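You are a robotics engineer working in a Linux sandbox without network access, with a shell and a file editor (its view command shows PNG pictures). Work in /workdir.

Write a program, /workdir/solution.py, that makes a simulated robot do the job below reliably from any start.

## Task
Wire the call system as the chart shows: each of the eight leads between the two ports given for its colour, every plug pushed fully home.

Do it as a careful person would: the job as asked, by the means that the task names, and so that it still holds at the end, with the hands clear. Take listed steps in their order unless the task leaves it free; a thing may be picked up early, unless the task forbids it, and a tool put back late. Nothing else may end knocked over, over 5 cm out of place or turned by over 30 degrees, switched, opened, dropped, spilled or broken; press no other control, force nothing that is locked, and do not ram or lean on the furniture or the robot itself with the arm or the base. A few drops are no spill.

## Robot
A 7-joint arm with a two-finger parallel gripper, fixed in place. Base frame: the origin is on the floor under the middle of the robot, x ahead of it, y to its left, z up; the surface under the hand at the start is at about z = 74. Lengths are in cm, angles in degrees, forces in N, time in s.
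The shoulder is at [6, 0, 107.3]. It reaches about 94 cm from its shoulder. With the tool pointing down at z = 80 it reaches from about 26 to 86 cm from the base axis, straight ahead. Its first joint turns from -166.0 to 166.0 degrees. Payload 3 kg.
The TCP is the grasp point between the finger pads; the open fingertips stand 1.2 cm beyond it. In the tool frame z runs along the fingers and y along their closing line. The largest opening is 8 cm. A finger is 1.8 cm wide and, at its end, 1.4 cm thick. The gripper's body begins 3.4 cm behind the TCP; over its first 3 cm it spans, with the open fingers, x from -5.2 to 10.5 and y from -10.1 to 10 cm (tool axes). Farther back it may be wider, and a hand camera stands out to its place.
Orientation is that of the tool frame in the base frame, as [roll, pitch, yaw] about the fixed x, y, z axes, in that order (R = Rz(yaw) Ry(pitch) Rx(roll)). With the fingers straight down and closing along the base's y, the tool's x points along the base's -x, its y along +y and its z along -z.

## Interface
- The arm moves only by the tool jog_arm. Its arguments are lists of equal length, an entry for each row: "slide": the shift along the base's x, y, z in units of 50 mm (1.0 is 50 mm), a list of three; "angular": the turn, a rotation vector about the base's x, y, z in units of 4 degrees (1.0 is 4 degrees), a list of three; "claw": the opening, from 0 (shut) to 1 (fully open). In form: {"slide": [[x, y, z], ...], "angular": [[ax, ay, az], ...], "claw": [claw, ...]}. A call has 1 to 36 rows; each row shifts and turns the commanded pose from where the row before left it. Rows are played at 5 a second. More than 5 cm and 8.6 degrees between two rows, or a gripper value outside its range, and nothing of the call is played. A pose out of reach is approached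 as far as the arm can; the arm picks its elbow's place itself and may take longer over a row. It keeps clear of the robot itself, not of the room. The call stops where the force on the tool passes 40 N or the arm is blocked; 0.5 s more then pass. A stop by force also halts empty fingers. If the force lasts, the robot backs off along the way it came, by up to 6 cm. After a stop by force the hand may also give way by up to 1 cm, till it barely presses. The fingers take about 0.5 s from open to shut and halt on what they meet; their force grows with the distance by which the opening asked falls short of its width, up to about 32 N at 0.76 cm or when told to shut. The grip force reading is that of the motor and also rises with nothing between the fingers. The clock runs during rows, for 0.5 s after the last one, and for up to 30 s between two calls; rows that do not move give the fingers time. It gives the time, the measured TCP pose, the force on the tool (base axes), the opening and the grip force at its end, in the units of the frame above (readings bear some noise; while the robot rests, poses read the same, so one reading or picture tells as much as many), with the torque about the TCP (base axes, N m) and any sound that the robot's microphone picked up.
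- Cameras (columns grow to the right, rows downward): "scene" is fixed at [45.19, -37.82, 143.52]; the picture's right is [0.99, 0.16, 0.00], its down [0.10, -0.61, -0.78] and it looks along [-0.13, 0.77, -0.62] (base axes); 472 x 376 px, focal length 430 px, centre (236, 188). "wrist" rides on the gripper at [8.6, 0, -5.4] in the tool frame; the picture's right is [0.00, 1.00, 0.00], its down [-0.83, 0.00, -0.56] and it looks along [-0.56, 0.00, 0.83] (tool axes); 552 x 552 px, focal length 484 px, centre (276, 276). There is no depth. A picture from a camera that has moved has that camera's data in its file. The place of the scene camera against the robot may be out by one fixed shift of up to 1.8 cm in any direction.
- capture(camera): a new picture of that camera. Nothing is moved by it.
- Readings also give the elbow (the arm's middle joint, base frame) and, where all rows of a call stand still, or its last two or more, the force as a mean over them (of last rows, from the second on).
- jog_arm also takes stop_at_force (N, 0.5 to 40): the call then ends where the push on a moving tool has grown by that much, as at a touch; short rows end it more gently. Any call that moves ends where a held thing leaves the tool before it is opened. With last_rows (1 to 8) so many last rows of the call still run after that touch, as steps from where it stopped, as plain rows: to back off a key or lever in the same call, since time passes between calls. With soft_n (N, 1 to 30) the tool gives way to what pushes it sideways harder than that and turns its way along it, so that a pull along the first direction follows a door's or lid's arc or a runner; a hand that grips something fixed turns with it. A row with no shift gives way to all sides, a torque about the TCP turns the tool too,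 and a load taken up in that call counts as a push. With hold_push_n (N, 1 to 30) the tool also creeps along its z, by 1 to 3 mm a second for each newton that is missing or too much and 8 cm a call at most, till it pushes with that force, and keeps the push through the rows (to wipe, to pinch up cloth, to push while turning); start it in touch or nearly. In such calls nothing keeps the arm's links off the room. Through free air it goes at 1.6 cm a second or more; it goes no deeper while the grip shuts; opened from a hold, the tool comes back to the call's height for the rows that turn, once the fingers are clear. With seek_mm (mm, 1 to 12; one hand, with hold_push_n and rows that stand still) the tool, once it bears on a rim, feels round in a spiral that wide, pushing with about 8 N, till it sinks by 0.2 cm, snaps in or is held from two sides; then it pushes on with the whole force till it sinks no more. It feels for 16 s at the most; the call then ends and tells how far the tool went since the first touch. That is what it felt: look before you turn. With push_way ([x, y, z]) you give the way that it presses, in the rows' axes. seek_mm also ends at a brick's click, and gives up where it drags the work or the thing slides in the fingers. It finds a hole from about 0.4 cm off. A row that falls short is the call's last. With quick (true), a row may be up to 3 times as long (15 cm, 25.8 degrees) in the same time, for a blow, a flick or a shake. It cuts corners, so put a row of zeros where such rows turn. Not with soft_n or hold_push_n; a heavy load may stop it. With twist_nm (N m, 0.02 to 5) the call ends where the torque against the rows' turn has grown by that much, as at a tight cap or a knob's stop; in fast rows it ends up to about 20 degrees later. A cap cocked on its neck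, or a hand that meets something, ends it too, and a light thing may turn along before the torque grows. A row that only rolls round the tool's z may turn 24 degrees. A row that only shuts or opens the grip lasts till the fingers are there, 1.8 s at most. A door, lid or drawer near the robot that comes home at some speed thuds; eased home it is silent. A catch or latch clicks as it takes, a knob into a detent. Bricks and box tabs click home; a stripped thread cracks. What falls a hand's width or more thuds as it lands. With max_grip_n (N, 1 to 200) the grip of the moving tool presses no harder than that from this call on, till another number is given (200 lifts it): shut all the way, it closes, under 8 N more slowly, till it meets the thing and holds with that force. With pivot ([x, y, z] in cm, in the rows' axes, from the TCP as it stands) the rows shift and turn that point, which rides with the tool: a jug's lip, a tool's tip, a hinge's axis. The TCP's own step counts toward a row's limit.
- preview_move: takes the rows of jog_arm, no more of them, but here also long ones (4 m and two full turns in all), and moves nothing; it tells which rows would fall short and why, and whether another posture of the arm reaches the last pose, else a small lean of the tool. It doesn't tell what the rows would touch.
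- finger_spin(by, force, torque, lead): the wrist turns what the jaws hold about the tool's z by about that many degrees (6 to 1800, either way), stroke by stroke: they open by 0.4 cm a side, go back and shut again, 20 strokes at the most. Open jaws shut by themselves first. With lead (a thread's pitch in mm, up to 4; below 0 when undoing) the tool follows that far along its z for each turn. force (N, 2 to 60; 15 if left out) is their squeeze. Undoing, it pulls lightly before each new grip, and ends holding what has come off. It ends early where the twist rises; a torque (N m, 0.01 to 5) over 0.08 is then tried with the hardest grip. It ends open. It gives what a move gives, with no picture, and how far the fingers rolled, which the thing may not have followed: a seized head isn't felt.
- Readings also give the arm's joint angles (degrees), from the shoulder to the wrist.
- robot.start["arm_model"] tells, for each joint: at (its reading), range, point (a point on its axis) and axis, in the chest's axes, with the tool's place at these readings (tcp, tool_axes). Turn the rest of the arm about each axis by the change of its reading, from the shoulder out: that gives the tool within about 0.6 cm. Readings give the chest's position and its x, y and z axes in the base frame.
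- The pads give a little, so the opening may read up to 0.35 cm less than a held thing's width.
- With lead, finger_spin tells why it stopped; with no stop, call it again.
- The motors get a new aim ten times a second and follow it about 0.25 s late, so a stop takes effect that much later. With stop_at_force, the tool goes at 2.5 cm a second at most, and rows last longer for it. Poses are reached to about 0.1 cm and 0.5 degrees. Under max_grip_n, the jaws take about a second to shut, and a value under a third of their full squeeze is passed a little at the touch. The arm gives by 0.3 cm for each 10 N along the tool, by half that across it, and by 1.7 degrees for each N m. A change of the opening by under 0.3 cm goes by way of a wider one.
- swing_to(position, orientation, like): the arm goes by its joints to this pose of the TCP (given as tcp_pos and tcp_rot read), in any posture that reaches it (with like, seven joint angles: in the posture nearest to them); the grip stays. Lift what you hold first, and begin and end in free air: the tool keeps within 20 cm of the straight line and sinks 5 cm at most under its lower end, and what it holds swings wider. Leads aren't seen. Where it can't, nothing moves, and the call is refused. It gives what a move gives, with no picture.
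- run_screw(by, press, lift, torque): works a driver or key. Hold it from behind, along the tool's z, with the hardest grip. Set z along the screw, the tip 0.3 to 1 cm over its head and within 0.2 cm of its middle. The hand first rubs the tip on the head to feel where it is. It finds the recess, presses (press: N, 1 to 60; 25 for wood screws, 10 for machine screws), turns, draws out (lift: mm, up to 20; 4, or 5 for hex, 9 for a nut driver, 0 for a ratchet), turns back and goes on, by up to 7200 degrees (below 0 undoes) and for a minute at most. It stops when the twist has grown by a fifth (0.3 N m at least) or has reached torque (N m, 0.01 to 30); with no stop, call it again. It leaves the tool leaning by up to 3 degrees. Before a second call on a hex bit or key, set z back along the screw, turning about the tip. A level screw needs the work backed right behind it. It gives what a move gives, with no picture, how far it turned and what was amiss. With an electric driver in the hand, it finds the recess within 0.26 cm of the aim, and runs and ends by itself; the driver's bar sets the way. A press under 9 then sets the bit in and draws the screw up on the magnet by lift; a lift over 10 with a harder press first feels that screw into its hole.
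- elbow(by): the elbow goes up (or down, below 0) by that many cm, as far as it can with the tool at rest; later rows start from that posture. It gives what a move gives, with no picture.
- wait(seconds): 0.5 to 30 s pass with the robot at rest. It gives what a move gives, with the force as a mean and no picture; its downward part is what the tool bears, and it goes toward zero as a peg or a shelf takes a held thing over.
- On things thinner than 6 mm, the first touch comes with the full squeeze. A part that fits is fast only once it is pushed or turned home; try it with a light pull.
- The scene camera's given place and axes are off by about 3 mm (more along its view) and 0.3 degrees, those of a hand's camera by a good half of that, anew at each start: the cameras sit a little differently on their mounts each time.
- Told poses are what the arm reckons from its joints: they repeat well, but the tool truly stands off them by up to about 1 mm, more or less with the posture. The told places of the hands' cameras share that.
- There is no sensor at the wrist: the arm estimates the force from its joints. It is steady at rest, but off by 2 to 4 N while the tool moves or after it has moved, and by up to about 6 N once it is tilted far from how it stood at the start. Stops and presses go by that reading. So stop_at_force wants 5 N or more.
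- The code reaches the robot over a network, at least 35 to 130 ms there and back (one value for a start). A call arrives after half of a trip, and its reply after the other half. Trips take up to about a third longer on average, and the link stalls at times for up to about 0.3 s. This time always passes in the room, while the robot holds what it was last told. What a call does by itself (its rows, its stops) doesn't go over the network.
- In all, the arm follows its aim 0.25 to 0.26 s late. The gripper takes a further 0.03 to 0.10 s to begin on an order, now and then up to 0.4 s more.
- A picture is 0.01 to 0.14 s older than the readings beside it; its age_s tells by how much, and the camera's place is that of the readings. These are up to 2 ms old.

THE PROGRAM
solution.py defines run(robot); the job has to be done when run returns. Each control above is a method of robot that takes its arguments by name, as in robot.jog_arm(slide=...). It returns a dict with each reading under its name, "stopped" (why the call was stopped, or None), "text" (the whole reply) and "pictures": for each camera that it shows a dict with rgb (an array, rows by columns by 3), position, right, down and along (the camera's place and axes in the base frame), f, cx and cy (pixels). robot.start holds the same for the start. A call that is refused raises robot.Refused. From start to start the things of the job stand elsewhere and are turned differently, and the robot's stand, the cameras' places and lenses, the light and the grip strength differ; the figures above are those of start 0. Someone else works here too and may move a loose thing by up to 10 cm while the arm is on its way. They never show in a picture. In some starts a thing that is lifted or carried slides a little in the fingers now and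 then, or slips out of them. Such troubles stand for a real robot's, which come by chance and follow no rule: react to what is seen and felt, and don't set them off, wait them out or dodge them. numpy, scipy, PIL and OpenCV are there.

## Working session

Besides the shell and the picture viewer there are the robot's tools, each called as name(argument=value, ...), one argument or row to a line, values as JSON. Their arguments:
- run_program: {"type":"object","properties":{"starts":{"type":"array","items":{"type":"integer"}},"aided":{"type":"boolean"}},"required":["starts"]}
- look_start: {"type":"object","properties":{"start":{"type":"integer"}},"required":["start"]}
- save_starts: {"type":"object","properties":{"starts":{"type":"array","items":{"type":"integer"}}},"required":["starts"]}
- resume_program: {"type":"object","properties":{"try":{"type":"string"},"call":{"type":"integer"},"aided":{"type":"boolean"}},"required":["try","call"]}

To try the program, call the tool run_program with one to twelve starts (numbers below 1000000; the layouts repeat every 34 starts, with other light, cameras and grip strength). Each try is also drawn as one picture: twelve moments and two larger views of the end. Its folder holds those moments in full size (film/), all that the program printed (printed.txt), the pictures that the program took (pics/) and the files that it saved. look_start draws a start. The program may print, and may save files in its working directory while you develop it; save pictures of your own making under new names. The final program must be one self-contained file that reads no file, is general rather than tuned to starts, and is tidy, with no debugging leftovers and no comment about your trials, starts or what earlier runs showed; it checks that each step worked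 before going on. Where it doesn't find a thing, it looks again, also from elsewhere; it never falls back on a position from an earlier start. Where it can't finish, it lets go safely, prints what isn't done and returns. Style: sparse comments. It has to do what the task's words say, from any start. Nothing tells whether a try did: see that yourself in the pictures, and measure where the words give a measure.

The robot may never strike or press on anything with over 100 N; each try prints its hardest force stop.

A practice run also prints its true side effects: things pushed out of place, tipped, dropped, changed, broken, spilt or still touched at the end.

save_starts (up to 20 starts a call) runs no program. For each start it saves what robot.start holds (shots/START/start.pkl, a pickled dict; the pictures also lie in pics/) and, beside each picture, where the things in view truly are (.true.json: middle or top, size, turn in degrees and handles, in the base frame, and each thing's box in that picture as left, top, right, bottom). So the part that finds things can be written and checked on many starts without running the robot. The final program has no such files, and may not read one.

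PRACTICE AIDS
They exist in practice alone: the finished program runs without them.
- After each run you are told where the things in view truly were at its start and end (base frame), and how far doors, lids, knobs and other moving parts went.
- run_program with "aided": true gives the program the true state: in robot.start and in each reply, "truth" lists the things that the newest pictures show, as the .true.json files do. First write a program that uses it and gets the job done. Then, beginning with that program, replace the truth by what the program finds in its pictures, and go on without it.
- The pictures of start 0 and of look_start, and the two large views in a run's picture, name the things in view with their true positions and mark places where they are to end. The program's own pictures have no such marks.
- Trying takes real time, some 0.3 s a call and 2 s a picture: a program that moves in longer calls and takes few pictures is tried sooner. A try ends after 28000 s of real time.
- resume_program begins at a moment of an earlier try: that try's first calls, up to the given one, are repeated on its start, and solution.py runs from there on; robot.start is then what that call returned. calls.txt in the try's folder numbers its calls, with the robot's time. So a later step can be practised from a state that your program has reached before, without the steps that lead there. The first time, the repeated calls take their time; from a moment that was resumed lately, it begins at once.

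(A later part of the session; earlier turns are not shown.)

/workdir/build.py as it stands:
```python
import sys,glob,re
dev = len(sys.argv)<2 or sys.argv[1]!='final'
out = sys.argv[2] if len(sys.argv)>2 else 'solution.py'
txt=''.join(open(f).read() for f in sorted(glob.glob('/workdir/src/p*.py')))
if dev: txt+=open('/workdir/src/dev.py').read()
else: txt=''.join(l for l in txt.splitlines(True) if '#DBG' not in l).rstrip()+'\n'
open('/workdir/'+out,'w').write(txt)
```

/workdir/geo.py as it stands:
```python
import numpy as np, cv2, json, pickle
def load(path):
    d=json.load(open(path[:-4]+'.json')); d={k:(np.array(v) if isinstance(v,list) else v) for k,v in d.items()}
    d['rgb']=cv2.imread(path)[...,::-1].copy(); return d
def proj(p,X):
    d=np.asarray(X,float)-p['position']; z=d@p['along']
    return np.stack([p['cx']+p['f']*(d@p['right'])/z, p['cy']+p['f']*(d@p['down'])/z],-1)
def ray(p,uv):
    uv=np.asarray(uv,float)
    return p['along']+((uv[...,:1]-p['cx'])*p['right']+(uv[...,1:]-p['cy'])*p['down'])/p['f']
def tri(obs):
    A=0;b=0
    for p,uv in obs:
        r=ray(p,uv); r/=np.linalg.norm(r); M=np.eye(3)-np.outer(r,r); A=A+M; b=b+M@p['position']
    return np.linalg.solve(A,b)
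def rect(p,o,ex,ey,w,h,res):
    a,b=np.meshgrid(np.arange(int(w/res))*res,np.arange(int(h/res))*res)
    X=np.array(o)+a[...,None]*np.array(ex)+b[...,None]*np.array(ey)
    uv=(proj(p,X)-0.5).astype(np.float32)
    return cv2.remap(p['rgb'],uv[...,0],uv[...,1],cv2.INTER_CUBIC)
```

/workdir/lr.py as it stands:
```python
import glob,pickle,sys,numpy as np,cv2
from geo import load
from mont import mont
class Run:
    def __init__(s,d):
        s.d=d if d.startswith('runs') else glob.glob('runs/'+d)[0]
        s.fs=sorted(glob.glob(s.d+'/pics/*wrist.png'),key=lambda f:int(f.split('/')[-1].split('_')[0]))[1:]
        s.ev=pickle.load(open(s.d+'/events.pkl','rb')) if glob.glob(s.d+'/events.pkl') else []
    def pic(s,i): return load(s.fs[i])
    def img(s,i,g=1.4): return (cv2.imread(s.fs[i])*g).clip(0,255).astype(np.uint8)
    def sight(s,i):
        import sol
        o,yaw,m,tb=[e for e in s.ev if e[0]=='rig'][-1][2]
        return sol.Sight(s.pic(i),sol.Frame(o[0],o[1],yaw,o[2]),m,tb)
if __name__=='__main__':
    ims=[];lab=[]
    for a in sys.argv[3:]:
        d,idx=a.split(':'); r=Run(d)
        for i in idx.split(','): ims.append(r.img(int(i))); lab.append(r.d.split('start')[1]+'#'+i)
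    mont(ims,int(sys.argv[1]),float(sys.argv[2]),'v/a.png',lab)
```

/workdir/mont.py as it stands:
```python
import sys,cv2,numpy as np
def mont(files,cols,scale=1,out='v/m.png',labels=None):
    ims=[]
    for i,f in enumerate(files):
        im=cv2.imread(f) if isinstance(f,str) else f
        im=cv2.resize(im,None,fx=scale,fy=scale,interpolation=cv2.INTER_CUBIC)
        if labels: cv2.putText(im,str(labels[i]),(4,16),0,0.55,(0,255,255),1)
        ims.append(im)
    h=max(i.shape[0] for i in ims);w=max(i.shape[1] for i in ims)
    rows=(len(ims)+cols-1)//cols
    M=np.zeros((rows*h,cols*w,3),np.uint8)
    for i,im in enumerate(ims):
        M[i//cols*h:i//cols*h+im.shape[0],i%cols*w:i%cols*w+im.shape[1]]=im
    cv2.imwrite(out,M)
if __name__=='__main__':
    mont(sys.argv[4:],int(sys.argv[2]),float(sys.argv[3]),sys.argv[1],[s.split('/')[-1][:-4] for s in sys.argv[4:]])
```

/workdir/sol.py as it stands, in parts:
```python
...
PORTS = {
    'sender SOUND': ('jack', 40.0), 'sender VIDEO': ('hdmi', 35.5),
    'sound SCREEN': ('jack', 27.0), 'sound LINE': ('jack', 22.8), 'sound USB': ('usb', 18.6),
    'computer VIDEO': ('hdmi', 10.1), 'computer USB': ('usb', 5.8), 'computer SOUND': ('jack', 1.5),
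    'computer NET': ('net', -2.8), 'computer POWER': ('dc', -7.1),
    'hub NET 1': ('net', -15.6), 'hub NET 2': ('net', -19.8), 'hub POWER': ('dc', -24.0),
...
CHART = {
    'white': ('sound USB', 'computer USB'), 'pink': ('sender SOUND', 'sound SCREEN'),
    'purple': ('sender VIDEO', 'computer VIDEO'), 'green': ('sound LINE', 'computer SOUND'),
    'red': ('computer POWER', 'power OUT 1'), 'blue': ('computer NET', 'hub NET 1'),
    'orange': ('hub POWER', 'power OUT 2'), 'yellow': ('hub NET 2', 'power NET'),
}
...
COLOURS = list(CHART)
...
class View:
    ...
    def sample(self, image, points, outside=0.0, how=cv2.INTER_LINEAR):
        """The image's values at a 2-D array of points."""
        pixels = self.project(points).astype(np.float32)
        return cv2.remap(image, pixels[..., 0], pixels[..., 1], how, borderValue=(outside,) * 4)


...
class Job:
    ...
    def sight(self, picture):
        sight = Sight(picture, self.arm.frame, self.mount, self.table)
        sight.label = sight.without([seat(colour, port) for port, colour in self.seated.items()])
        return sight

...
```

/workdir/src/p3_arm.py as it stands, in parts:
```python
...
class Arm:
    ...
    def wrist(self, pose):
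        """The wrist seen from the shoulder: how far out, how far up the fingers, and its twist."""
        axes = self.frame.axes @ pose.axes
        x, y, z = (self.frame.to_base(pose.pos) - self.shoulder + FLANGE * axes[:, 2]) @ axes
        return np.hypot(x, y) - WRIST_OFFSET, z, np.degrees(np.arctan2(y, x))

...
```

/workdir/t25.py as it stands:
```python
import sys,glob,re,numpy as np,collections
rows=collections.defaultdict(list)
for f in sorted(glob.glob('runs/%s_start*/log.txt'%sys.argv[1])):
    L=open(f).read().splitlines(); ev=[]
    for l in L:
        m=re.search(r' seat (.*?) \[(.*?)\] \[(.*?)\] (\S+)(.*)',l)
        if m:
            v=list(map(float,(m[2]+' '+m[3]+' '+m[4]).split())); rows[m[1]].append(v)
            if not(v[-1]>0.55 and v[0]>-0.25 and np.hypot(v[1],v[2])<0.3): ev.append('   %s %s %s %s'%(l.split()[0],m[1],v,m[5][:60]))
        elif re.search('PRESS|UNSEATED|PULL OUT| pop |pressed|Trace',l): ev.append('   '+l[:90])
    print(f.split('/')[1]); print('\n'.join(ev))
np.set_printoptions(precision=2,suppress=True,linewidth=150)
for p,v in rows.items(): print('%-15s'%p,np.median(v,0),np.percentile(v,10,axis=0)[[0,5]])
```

```bash
cd /workdir; python3 sl.py '040_start58' | cut -c1-250; python3 t25.py 040 | head -70 | cut -c1-120
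```

```text
== runs/040_start58/log.txt ['3025', '#544']
   13 #3  order (yellow orange red blue pink green white purple)
  ok: yellow yellow orange orange red red
   358 #44 blue 1 #47(-14.5 -14.5 0.6 y15 p1 r3) g4.02 #50(-14.7 -11.3 0.6 y10 p1 r3) g3.82 #53p0.20@-19 -16 b5.1 TAKE0.34 spot -20 -23
  ok: blue
   477 #63 blue 1 #66(-14.7 -11.3 0.5 y10 p0 r3) g1.50 #69p0.00@-17 -12 b2.6 TAKE0.60 spot -19 -7
  ok: blue pink pink
   665 #86 green 1 #89(-11.5 -0.6 0.6 y91 p-1 r3) g1.48 #92(-14.3 0.1 0.6 y94 p-0 r-7) g1.78 #95p0.06@-11 -3 b2.6 TAKE0.62 spot -19 -3
   724 #97 green 1 #100(-15.3 0.8 0.5 y79 p-1 r3) g0.00 TAKE1.09 !F(-14 16 12) LOW WAY !F(-11 19 6) spot -12 8
   794 #105 green 3 #108(-12.0 9.2 1.0 y-9 p-1 r-8) g0.00 TAKE1.09 !POP(-5 23 5) insT SEATED sound LINE 11 UNSEATED power OUT 1 PRESS computer POWER g0.00 TAKE1.09 pressed [-1.82 -7.05 4.41] (-17.10 1.70 7.60) None
   910 #131 green 1 #134(-9.8 13.3 1.5 y-157 p-28 r1) gnone #137p0.48@-7 14 b3.6 TAKE0.36 spot -18 3 !reach !reach SNAG !reach SNAG !reach SNAG !reach SWING
  ok: green white white
   1140 #157 purple 1 #160(-7.2 16.1 0.5 y-4 p-0 r0) g7.73 #163(-7.5 18.1 0.5 y-6 p-2 r-6) g3.03 #166p0.74@-11 16 b4.1 #169p0.43@-16 19 b8.6 TAKE0.34 spot -15 24
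  ok: purple purple
   1305 #184 red 1 #187(-4.3 -26.4 1.7 y-59 p-38 r4) gnone #190p0.69@-6 -18 b9.6 TAKE0.34 spot -14 -21 !F(-17 -17 4) !LIM40(-15 -17 1)
   1357 #192 red 1 #195(-11.2 -25.2 1.2 y-62 p-21 r-1) g0.37 TAKE1.09 !F(-13 -28 8) LOW WAY !F(-10 -29 6) spot -12 -30 !F(-11 -29 6)
   1402 #198 red 1 #201(-11.4 -27.3 0.9 y-58 p-14 r3) g0.00 TAKE1.09 !F(-13 -28 8) LOW WAY !F(-11 -29 6) spot -23 -24 !left(-24 -24 3) SNAG
   1455 #205 red 1 #208(-24.0 -21.7 0.6 y-78 p-0 r4) g0.11 TAKE1.09 !F(-17 -26 10) LOW WAY !F(-14 -28 6) spot -12 -14
   1512 #211 red 1 #214(-12.2 -14.6 0.6 y15 p-1 r4) g0.00 TAKE1.07 !F(-13 -26 11) LOW WAY !F(-11 -28 6) spot -21 -15 SWING
   1578 #217 red 1 #220(-21.3 -15.3 0.5 y-20 p-0 r-5) g0.14 TAKE1.09 !F(-15 -25 11) LOW WAY !F(-13 -27 6) spot -12 -30 !F(-12 -28 6)
   1635 #225 red 3 #228(-12.8 -26.1 0.9 y-35 p-8 r3) g1.02 #231p0.26@-14 -22 b6.1 TAKE0.36 spot -19 -21 !F(-21 -19 2)
   1686 #233 red 1 #236(-15.4 -22.1 1.1 y-15 p-25 r-9) g0.08 TAKE1.09 !F(-15 -26 9) LOW WAY !POPF(-15 -26 8) spot -24 -31 !F(-16 -26 8) !F(-15 -27 8) PRESS computer POWER g0.00 TAKE1.09 pressed [-1.88 -7.00 4.42] (-15.60 0.10 4.60) None
   1790 #262 red 2 #265(-18.3 -24.8 0.9 y-52 p9 r1) g0.00 TAKE1.07 !F(-17 -27 9) LOW WAY !F(-13 -29 6) spot -26 -29 !F(-15 -28 6) !left(-13 -29 3) SNAG
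   1840 #269 red 1 #272(-12.8 -26.1 1.1 y-38 p-25 r-2) g1.10 #275p0.22@-15 -22 b5.6 PULL OUT computer POWER g0.00 TAKE1.07 !POP(-4 -7 4) !F(-9 -8 9) LIFTED [-8.60 -7.51 8.75] spot -20 -6 !F(-12 -7 9)
   1907 #284 red 3 #287(-10.3 -7.0 0.6 y-50 p1 r2) g0.27 TAKE1.12 !F(-11 -7 8) LOW WAY insT SEATED computer POWER 15
   1954 #289 red 1 #292(-12.8 -25.7 1.2 y-37 p-22 r1) g1.28 #295p0.23@-14 -22 b5.6 TAKE0.36 spot -16 -14
   2006 #297 red 1 #300(-18.4 -15.7 1.1 y-24 p-25 r-6) g0.08 TAKE1.09 !F(-14 -27 11) LOW WAY !F(-11 -29 6) spot -9 -18
   2064 #303 red 1 #306(-8.8 -18.8 0.5 y-4 p-0 r-9) g0.01 TAKE1.09 !F(-11 -28 10) LOW WAY !F(-9 -29 6) spot -8 -31 !F(-8 -30 3) SWING
   2118 #309 red 1 #312(-10.7 -27.2 1.1 y-40 p-25 r3) g0.16 TAKE1.09 !F(-12 -29 8) LOW WAY !F(-10 -30 6) spot -16 -36 !F(-10 -30 6) !left(-10 -30 3) SNAG !F(-7 -30 12) SNAG
   2189 #324 red 8 not seen close PULL OUT computer POWER g0.00 TAKE1.09 !POP(-4 -7 4) !F(-9 -8 9) LIFTED [-8.75 -7.82 9.43] spot -18 4 SWING
   2266 #336 red 3 #339(-12.0 -14.7 0.6 y-46 p-0 r0) g0.00 TAKE1.07 !F(-13 -29 11) LOW WAY !POP(-4 -32 6) insT SEATED power OUT 1 15 UNSEATED sound LINE
  ok: red
   2412 #369 green 2 #372(-4.4 17.2 2.0 y37 p42 r-4) gnone #375p0.40@-7 15 b4.1 TAKE0.36 spot -25 13 !F(-13 13 2)
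   2459 #377 green 1 #380(-9.3 16.2 0.9 y40 p16 r2) g0.06 TAKE1.07 !F(-11 21 9) LOW WAY !F(-8 22 6) spot -21 23 !F(-10 22 6)
   2504 #383 green 1 #386(-6.5 20.4 0.8 y22 p-9 r-2) g0.45 TAKE1.09 !F(-9 20 8) LOW WAY !F(-8 22 6) spot -12 23 !F(-11 22 5)
   2548 #389 green 1 #392(-8.9 21.7 0.8 y67 p15 r-5) g0.15 TAKE1.07 !POP(-6 23 7) insT SEATED sound LINE 16 UNSEATED power OUT 1 PRESS computer VIDEO g0.11 TAKE1.92 pressed [-1.79 10.12 4.43] (-16.10 -0.60 4.40) None
   2665 #421 red 1 #424(-3.4 -27.6 1.4 y-116 p-31 r11) gnone #427pinf #430pinf
   2689 #431 red 1 #434(-3.5 -27.7 1.3 y-116 p-31 r12) gnone #437pinf #440pinf
   2712 #441 red 1 #444(-3.5 -27.6 1.4 y-116 p-30 r10) gnone #447pinf #450pinf PULL OUT computer POWER g0.00 TAKE1.09 !POP(-4 -7 4) !F(-9 -8 9) LIFTED [-8.76 -8.09 9.21] spot -26 7 !F(-14 -4 9)
  ok: red
   2841 #466 red 3 #469(-5.0 -26.6 1.8 y-89 p-43 r14) gnone #472pinf #475pinf PRESS sound LINE g0.00 TAKE1.07 pressed [-1.84 22.82 4.43] (-14.40 -3.40 2.90) None PRESS hub NET 1 g0.00 TAKE1.51 pressed [-1.70 -15.57 4.37] (-15.80 0.80 7.50) None
040_start56

040_start58
   828 #108   !move [-4.61 22.89 5.48] pop (1.20 -0.50 -0.50) None
   860 computer POWER [-0.12, 0.72, 0.09, -11.66, -2.82, 0.83]  
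   863 computer POWER [-0.09, 0.71, 0.07, -11.76, -2.23, 0.83]  
   872 power OUT 1 [3.9, -0.01, 0.17, 0.58, -3.2, 0.0]  
   876 power OUT 1 [3.88, 0.04, 0.26, -0.68, -6.02, 0.0]  
   878 #127 UNSEATED power OUT 1
   878 #127 PRESS computer POWER
   897 #130 pressed [-1.82 -7.05 4.41] (-17.10 1.70 7.60) None
   1710 #236   !move [-14.96 -26.16 8.25] pop, pop (3.30 11.70 -2.00) stopped in row 4: the f
   1735 computer POWER [-0.06, 0.7, 0.02, -11.28, -2.6, 0.84]  
   1738 computer POWER [-0.04, 0.7, 0.01, -11.44, -1.98, 0.82]  
   1754 #257 PRESS computer POWER
   1775 #260 pressed [-1.88 -7.00 4.42] (-15.60 0.10 4.60) None
   1853 #275 PULL OUT computer POWER
   1876 #280   !move [-4.29 -6.96 4.47] pop (0.70 2.50 -0.50) None
   2201 #327 PULL OUT computer POWER
   2224 #332   !move [-4.35 -6.96 4.50] pop (-0.40 1.70 0.80) None
   2304 #339   !move [-4.17 -31.70 5.58] pop (0.70 1.10 0.10) None
   2340 sound LINE [3.86, -0.01, 0.19, 0.24, -4.0, 0.0]  
   2343 sound LINE [3.88, 0.02, 0.26, -0.39, -5.54, 0.0]  
   2349 #359 UNSEATED sound LINE
   2574 #392   !move [-5.87 22.82 6.68] pop (0.90 -2.70 -0.50) None
   2614 computer POWER [-0.01, 0.64, 0.02, -10.96, 0.26, 0.8]  
   2617 computer POWER [0.02, 0.65, 0.05, -10.66, -1.68, 0.8]  
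   2626 power OUT 1 [3.89, 0.02, 0.15, 0.0, -2.65, 0.0]  
   2628 power OUT 1 [3.84, 0.09, 0.32, -1.57, -7.85, 0.0]  
   2630 #417 UNSEATED power OUT 1
   2630 #417 PRESS computer VIDEO
   2651 #420 pressed [-1.79 10.12 4.43] (-16.10 -0.60 4.40) None
   2731 #450 PULL OUT computer POWER
   2755 #455   !move [-4.29 -6.95 4.34] pop (1.30 0.90 -0.40) None
   2900 #498 PRESS sound LINE
   2918 #501 pressed [-1.84 22.82 4.43] (-14.40 -3.40 2.90) None
   2949 computer POWER [-0.03, 0.31, -0.03, -4.72, -0.83, 0.77]  
   2964 #522 PRESS hub NET 1
   2983 #525 pressed [-1.70 -15.57 4.37] (-15.80 0.80 7.50) None
040_start66

040_start67
   323 #54 PULL OUT power OUT 2
   347 #59   !move [-4.35 -35.62 4.44] pop (1.40 -1.00 -1.20) None
   1647 #281 PULL OUT sound USB
   1673 #286   !move [-4.16 18.62 4.50] pop (-1.20 -1.10 0.00) None
   1989 #359 PULL OUT computer USB
   2013 #364   !move [-4.21 5.89 4.39] pop (-0.30 -1.50 0.60) None
   2940 #495 PULL OUT sound USB
   2963 #500   !move [-4.40 18.61 4.30] pop (-1.30 -1.00 1.90) None
   3160 sender SOUND [-0.34, -0.05, -0.02, 1.67, 13.71, 0.8]  
   3197 #535 PRESS hub NET 2
   3217 #538 pressed [-1.82 -19.77 4.39] (-11.60 -13.50 5.70) None
   3249 computer USB [0.1, -0.15, 0.32, 3.65, -5.84, 0.85]  
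   3252 computer USB [0.04, -0.17, 0.26, 3.54, -5.49, 0.87]  
   3271 sender SOUND [-0.32, -0.05, -0.1, 1.47, 14.11, 0.81]  
   3275 #562 PRESS power NET
   3299 #565 pressed [-1.82 -39.95 4.55] (-15.00 -9.60 2.80) None
   3345 sender SOUND [-0.27, -0.04, -0.12, 1.43, 13.78, 0.81]  
040_start68
   934 #121   !move [-19.59 16.73 2.06] pop (-0.50 -0.50 0.50) None
   955 sender VIDEO [4.02, 0.14, 0.05, -0.97, 0.62, 0.0]  
   959 sender VIDEO [4.01, 0.11, 0.13, 0.94, -1.26, 0.0]  
   987 #142 UNSEATED sender VIDEO
040_start69

040_start70
   977 #124 PULL OUT sender VIDEO
   1000 #129   !move [-4.31 35.39 4.47] pop (1.40 1.00 0.00) None
040_start71
```

```bash
cd /workdir && cat > ov.py <<'E'
import glob,cv2,numpy as np,json,sys
from mont import mont
d=glob.glob('runs/'+sys.argv[1])[0]; t0,t1=float(sys.argv[2]),float(sys.argv[3]); cols=int(sys.argv[4]); sc=float(sys.argv[5])
fs=sorted(glob.glob(d+'/pics/*wrist.png'),key=lambda f:int(f.split('/')[-1].split('_')[0]))
T=[float(l.split()[1]) for l in open(d+'/calls.txt') if 'capture' in l]
sel=[];last=-99
for i,f in enumerate(fs[1:]):
    j=json.load(open(f.replace('.png','.json')))
    if j['position'][2]>99 and t0<=T[i]<=t1:
        if T[i]-last>8: sel.append((f,'%d #%d'%(T[i],i)))
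        last=T[i]
ims=[]
for f,_ in sel:
    im=cv2.imread(f); ims.append((im*(180/np.percentile(im,80))).clip(0,255).astype(np.uint8)[40:470])
mont(ims,cols,sc,'v/a.png',[t for _,t in sel]); print(len(sel))
E
python3 ov.py 040_start58 0 3100 8 0.42
```

```text
54
```

View /workdir/v/a.png

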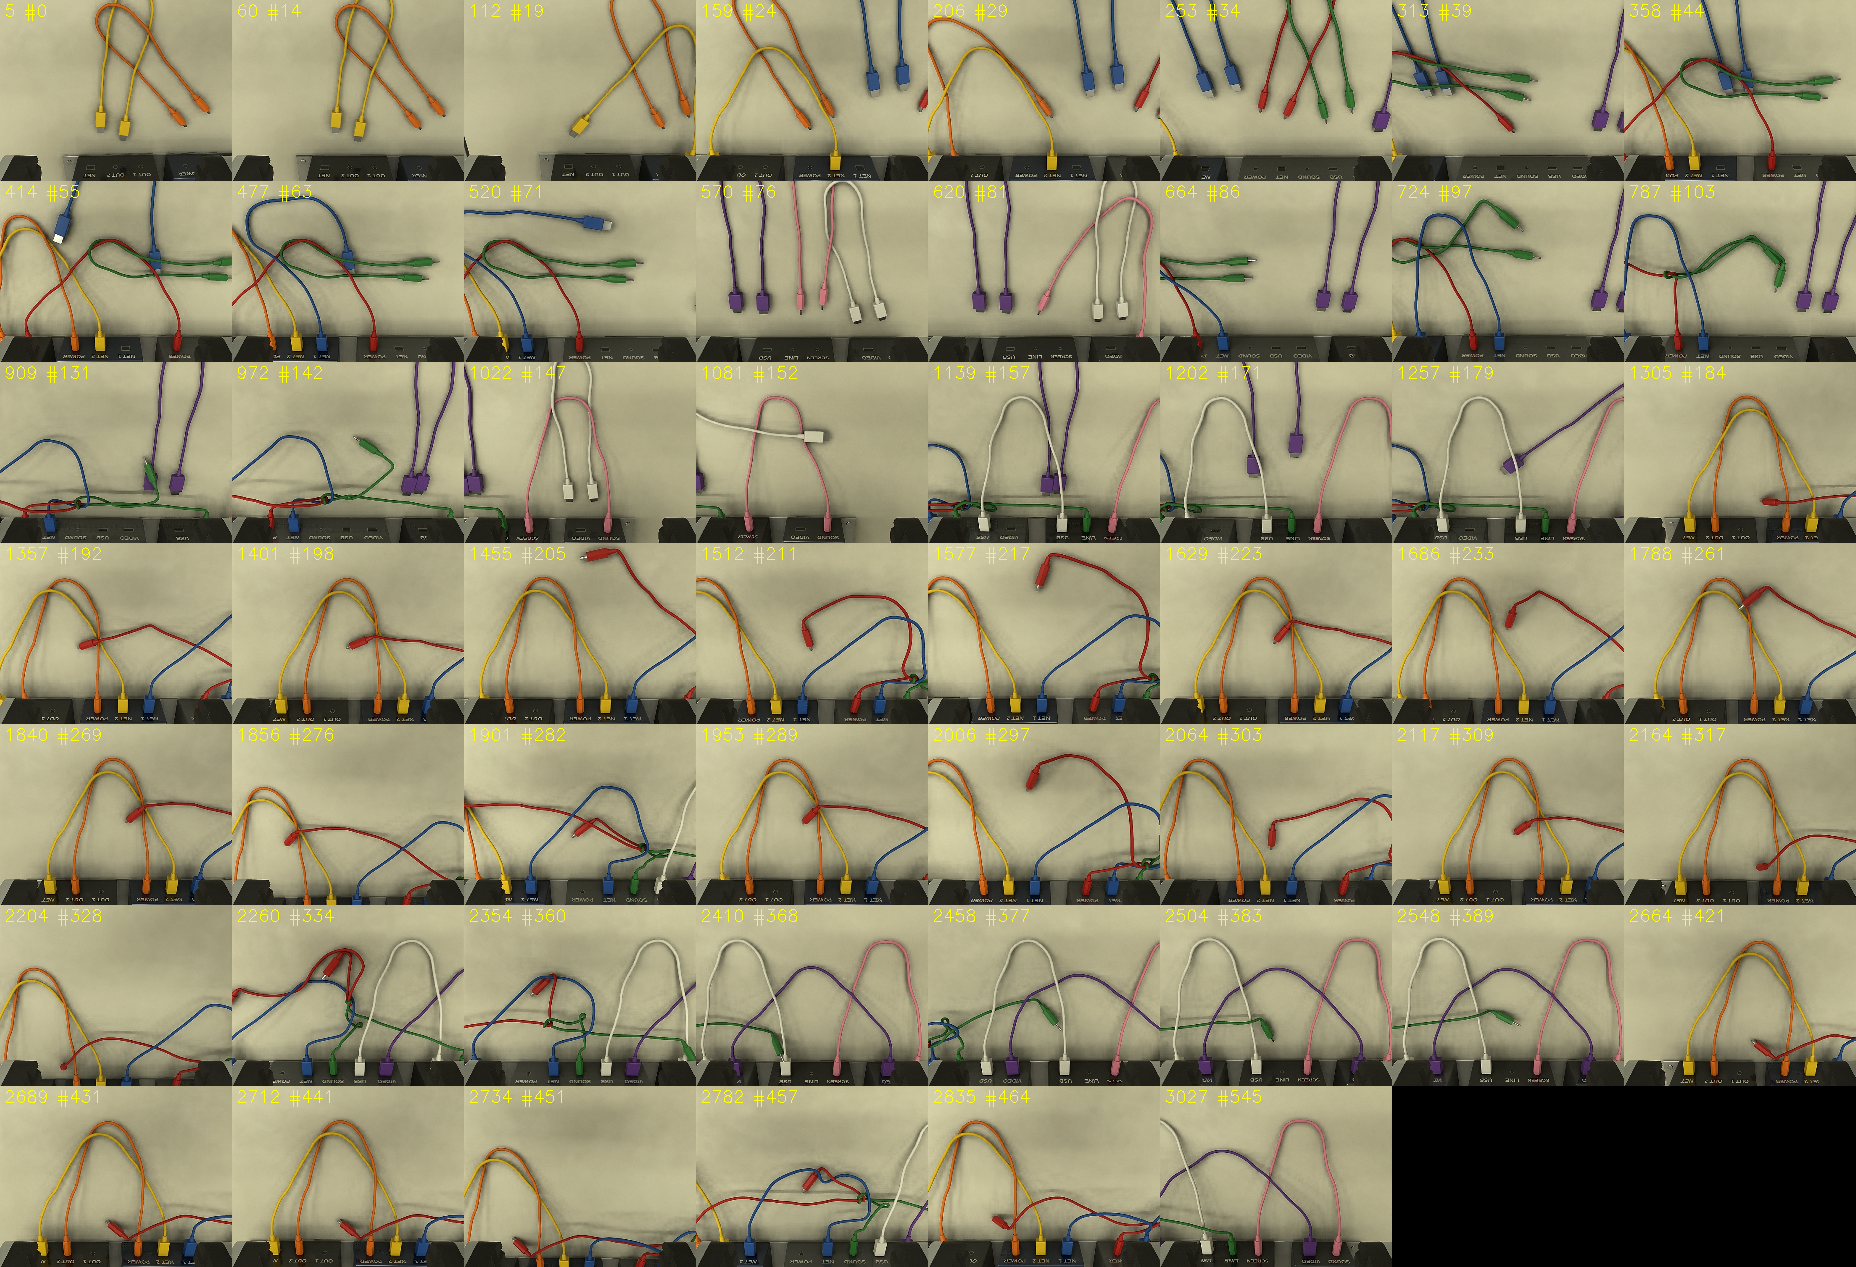

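```bash
cd /workdir && python3 build.py dev sol.py && cat > t28.py <<'E'
import glob,cv2,numpy as np,sol,itertools
from lr import Run
from mont import mont
best={}
for d in sorted(glob.glob('runs/0[2-4]*_start*')):
    n=int(d.split('start')[1].split('_')[0]) if d.split('start')[1].isdigit() else None
    if n is not None and glob.glob(d+'/events.pkl') and int(d[5:8]) in (28,30,33,37,38,40): best[n%34]=d
ims=[];lab=[]
x,y=np.meshgrid(np.arange(-36,0,0.1),np.arange(-52,52,0.1),indexing='ij')
for k in sorted(best):
    r=Run(best[k]); ss=[r.sight(i) for i in range(4)]
    P=np.stack([x,y,0*x+0.3],-1)
    near=np.argmin([abs(y-s.pos[1]) for s in ss],0)
    im=np.zeros(x.shape+(3,),np.uint8); L=np.zeros(x.shape,np.uint8)
    for i,s in enumerate(ss):
        im[near==i]=s.sample(s.rgb,P)[near==i]; L[near==i]=s.sample(s.label,P,sol.HIDDEN,cv2.INTER_NEAREST)[near==i]
    out=[]
    for a,b in itertools.combinations(range(8),2):
        ya,yb=([sol.PORTS[p][1] for p in sol.CHART[sol.COLOURS[c]]] for c in (a,b))
        if min(ya)>max(yb) or min(yb)>max(ya):
            m=cv2.dilate((L==a).astype(np.uint8),np.ones((5,5)))&cv2.dilate((L==b).astype(np.uint8),np.ones((5,5)))
            n=cv2.connectedComponents(cv2.dilate(m,np.ones((7,7))))[0]-1
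            if n: out.append('%s-%s:%d'%(sol.COLOURS[a],sol.COLOURS[b],n))
    print(k,best[k][5:],out)
    im=(im[:,:,::-1]*(180/np.percentile(im,80))).clip(0,255).astype(np.uint8)
    cv2.imwrite('v/top%d.png'%k,im)
E
python3 t28.py
```

```text
0 040_start68 ['white-pink:1', 'white-blue:3', 'white-orange:2', 'white-yellow:2']
1 040_start69 ['white-pink:3', 'white-blue:2', 'white-orange:1', 'white-yellow:2', 'pink-green:1', 'blue-orange:1']
2 040_start70 ['white-pink:4', 'white-red:3', 'white-blue:3', 'white-orange:1', 'white-yellow:2', 'pink-green:1', 'pink-red:2', 'pink-orange:1', 'pink-yellow:1', 'purple-red:1', 'purple-orange:1', 'purple-yellow:1', 'green-red:1', 'green-orange:1', 'green-yellow:1']
3 040_start71 ['white-pink:3', 'white-red:2', 'white-blue:3', 'white-orange:2', 'white-yellow:2', 'pink-red:3', 'pink-blue:2', 'pink-orange:2', 'purple-red:1', 'purple-blue:3', 'purple-orange:3', 'green-red:1', 'green-orange:1', 'green-yellow:1', 'blue-orange:3']
4 040_start72 ['white-pink:2', 'white-red:2', 'white-blue:2', 'white-orange:2', 'white-yellow:2', 'pink-red:1', 'pink-blue:1', 'purple-red:1', 'purple-blue:1']
5 040_start73 ['white-pink:4', 'white-blue:1', 'white-yellow:1', 'green-red:1', 'green-orange:1', 'green-yellow:1']
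6 040_start74 ['white-pink:1', 'white-blue:2', 'white-orange:1', 'white-yellow:1']
7 040_start75 ['white-pink:3', 'white-blue:2', 'white-orange:2', 'white-yellow:2', 'green-red:3', 'green-orange:3', 'green-yellow:3']
8 038_start42 ['white-pink:1', 'white-red:1', 'white-blue:4', 'white-yellow:2', 'pink-red:2', 'pink-blue:2', 'purple-red:2', 'purple-blue:2', 'green-blue:1']
9 038_start43 ['white-blue:3', 'white-yellow:2', 'pink-red:1', 'pink-blue:1', 'purple-red:1', 'purple-blue:1']
10 038_start44 ['white-pink:4', 'white-red:2', 'white-blue:4', 'white-orange:2', 'white-yellow:2', 'pink-red:4', 'pink-blue:2', 'pink-orange:2', 'purple-red:3', 'purple-blue:3', 'purple-orange:3', 'blue-orange:4']
11 038_start45 ['white-pink:3', 'white-red:1', 'white-blue:9', 'white-orange:1', 'white-yellow:1', 'pink-red:1', 'pink-orange:1', 'green-red:1', 'green-orange:1']
12 038_start46 ['white-pink:3', 'white-red:3', 'white-blue:3', 'white-orange:1', 'white-yellow:2', 'pink-red:4', 'pink-blue:2', 'pink-orange:2', 'purple-red:2', 'purple-blue:2', 'purple-orange:2', 'green-red:1', 'green-orange:1', 'green-yellow:1', 'blue-orange:2']
13 038_start47 ['white-pink:2', 'white-red:1', 'white-blue:3', 'white-yellow:2', 'pink-red:1', 'pink-blue:1', 'pink-orange:1', 'purple-red:1', 'purple-blue:1', 'purple-orange:1', 'blue-orange:1']
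14 038_start48 ['white-pink:3', 'white-red:2', 'white-blue:3', 'white-orange:2', 'white-yellow:2', 'pink-red:1']
15 038_start49 ['white-blue:2', 'white-orange:2', 'white-yellow:2', 'pink-red:1', 'pink-blue:1', 'pink-orange:1', 'purple-red:1', 'purple-blue:1', 'purple-orange:1', 'blue-orange:1']
16 038_start50 ['white-red:1', 'white-blue:2', 'white-orange:1', 'white-yellow:2', 'blue-orange:1']
17 038_start51 ['white-pink:2', 'white-blue:2', 'white-orange:2', 'white-yellow:2', 'pink-blue:1', 'pink-orange:1', 'blue-orange:1']
18 038_start52 ['white-pink:2', 'white-blue:2', 'white-orange:2', 'white-yellow:2']
19 038_start53 ['white-blue:3', 'white-orange:1', 'white-yellow:1', 'green-red:1', 'green-orange:1', 'green-yellow:2']
20 030_start20 ['white-pink:1', 'white-red:1', 'white-blue:2', 'white-yellow:2', 'pink-red:4', 'pink-blue:3', 'purple-red:3', 'purple-blue:3', 'green-blue:2']
21 030_start21 ['white-pink:1', 'white-red:1', 'white-blue:3', 'white-orange:1', 'white-yellow:2', 'blue-orange:1']
22 040_start56 ['white-pink:1', 'white-blue:4', 'white-orange:2', 'white-yellow:2', 'pink-red:1', 'pink-blue:3', 'pink-orange:3', 'purple-blue:2', 'purple-orange:2', 'blue-orange:3']
23 030_start23 ['white-pink:2', 'white-blue:3', 'white-orange:2', 'white-yellow:2', 'green-red:1', 'green-orange:3', 'green-yellow:4']
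24 040_start58 ['white-pink:3', 'white-red:1', 'white-blue:2', 'white-orange:1', 'white-yellow:1', 'pink-red:1', 'green-red:3', 'green-orange:3', 'green-yellow:4']
25 030_start25 ['white-pink:3', 'white-red:1', 'white-blue:3', 'white-orange:2', 'white-yellow:2', 'pink-red:2', 'pink-blue:2', 'purple-red:2', 'purple-blue:2']
26 030_start26 ['white-pink:1', 'white-blue:2', 'white-yellow:2']
27 037_start27 ['white-pink:2', 'white-red:2', 'white-blue:2', 'white-orange:2', 'white-yellow:2', 'pink-green:1']
28 033_start28 ['white-pink:1', 'white-red:1', 'white-blue:1', 'white-orange:1', 'white-yellow:2', 'pink-red:1']
29 033_start29 ['white-pink:2', 'white-blue:3', 'white-orange:2', 'white-yellow:2']
30 033_start30 ['white-pink:5', 'white-blue:4', 'white-orange:2', 'white-yellow:2', 'pink-red:1', 'pink-blue:1', 'pink-orange:1', 'blue-orange:1']
31 033_start31 ['white-pink:3', 'white-blue:2', 'white-orange:2', 'white-yellow:2']
32 040_start66 ['white-blue:2', 'white-yellow:2', 'pink-red:1', 'pink-blue:1', 'pink-orange:1', 'purple-red:1', 'purple-blue:1', 'purple-orange:1', 'blue-orange:1']
33 040_start67 ['white-pink:1', 'white-blue:3', 'white-orange:2', 'white-yellow:2', 'pink-red:3', 'pink-blue:2', 'pink-orange:2', 'purple-red:2', 'purple-blue:2', 'purple-orange:2', 'blue-orange:3']
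```

```bash
cd /workdir && python3 - <<'E'
import cv2
from mont import mont
ks=[7,24,23,2,3,5,11,12,19,22,33,10]
mont([cv2.imread('v/top%d.png'%k)[20:330,100:800] for k in ks],2,1.15,'v/a.png',ks)
E
```

```text
(no output)
```

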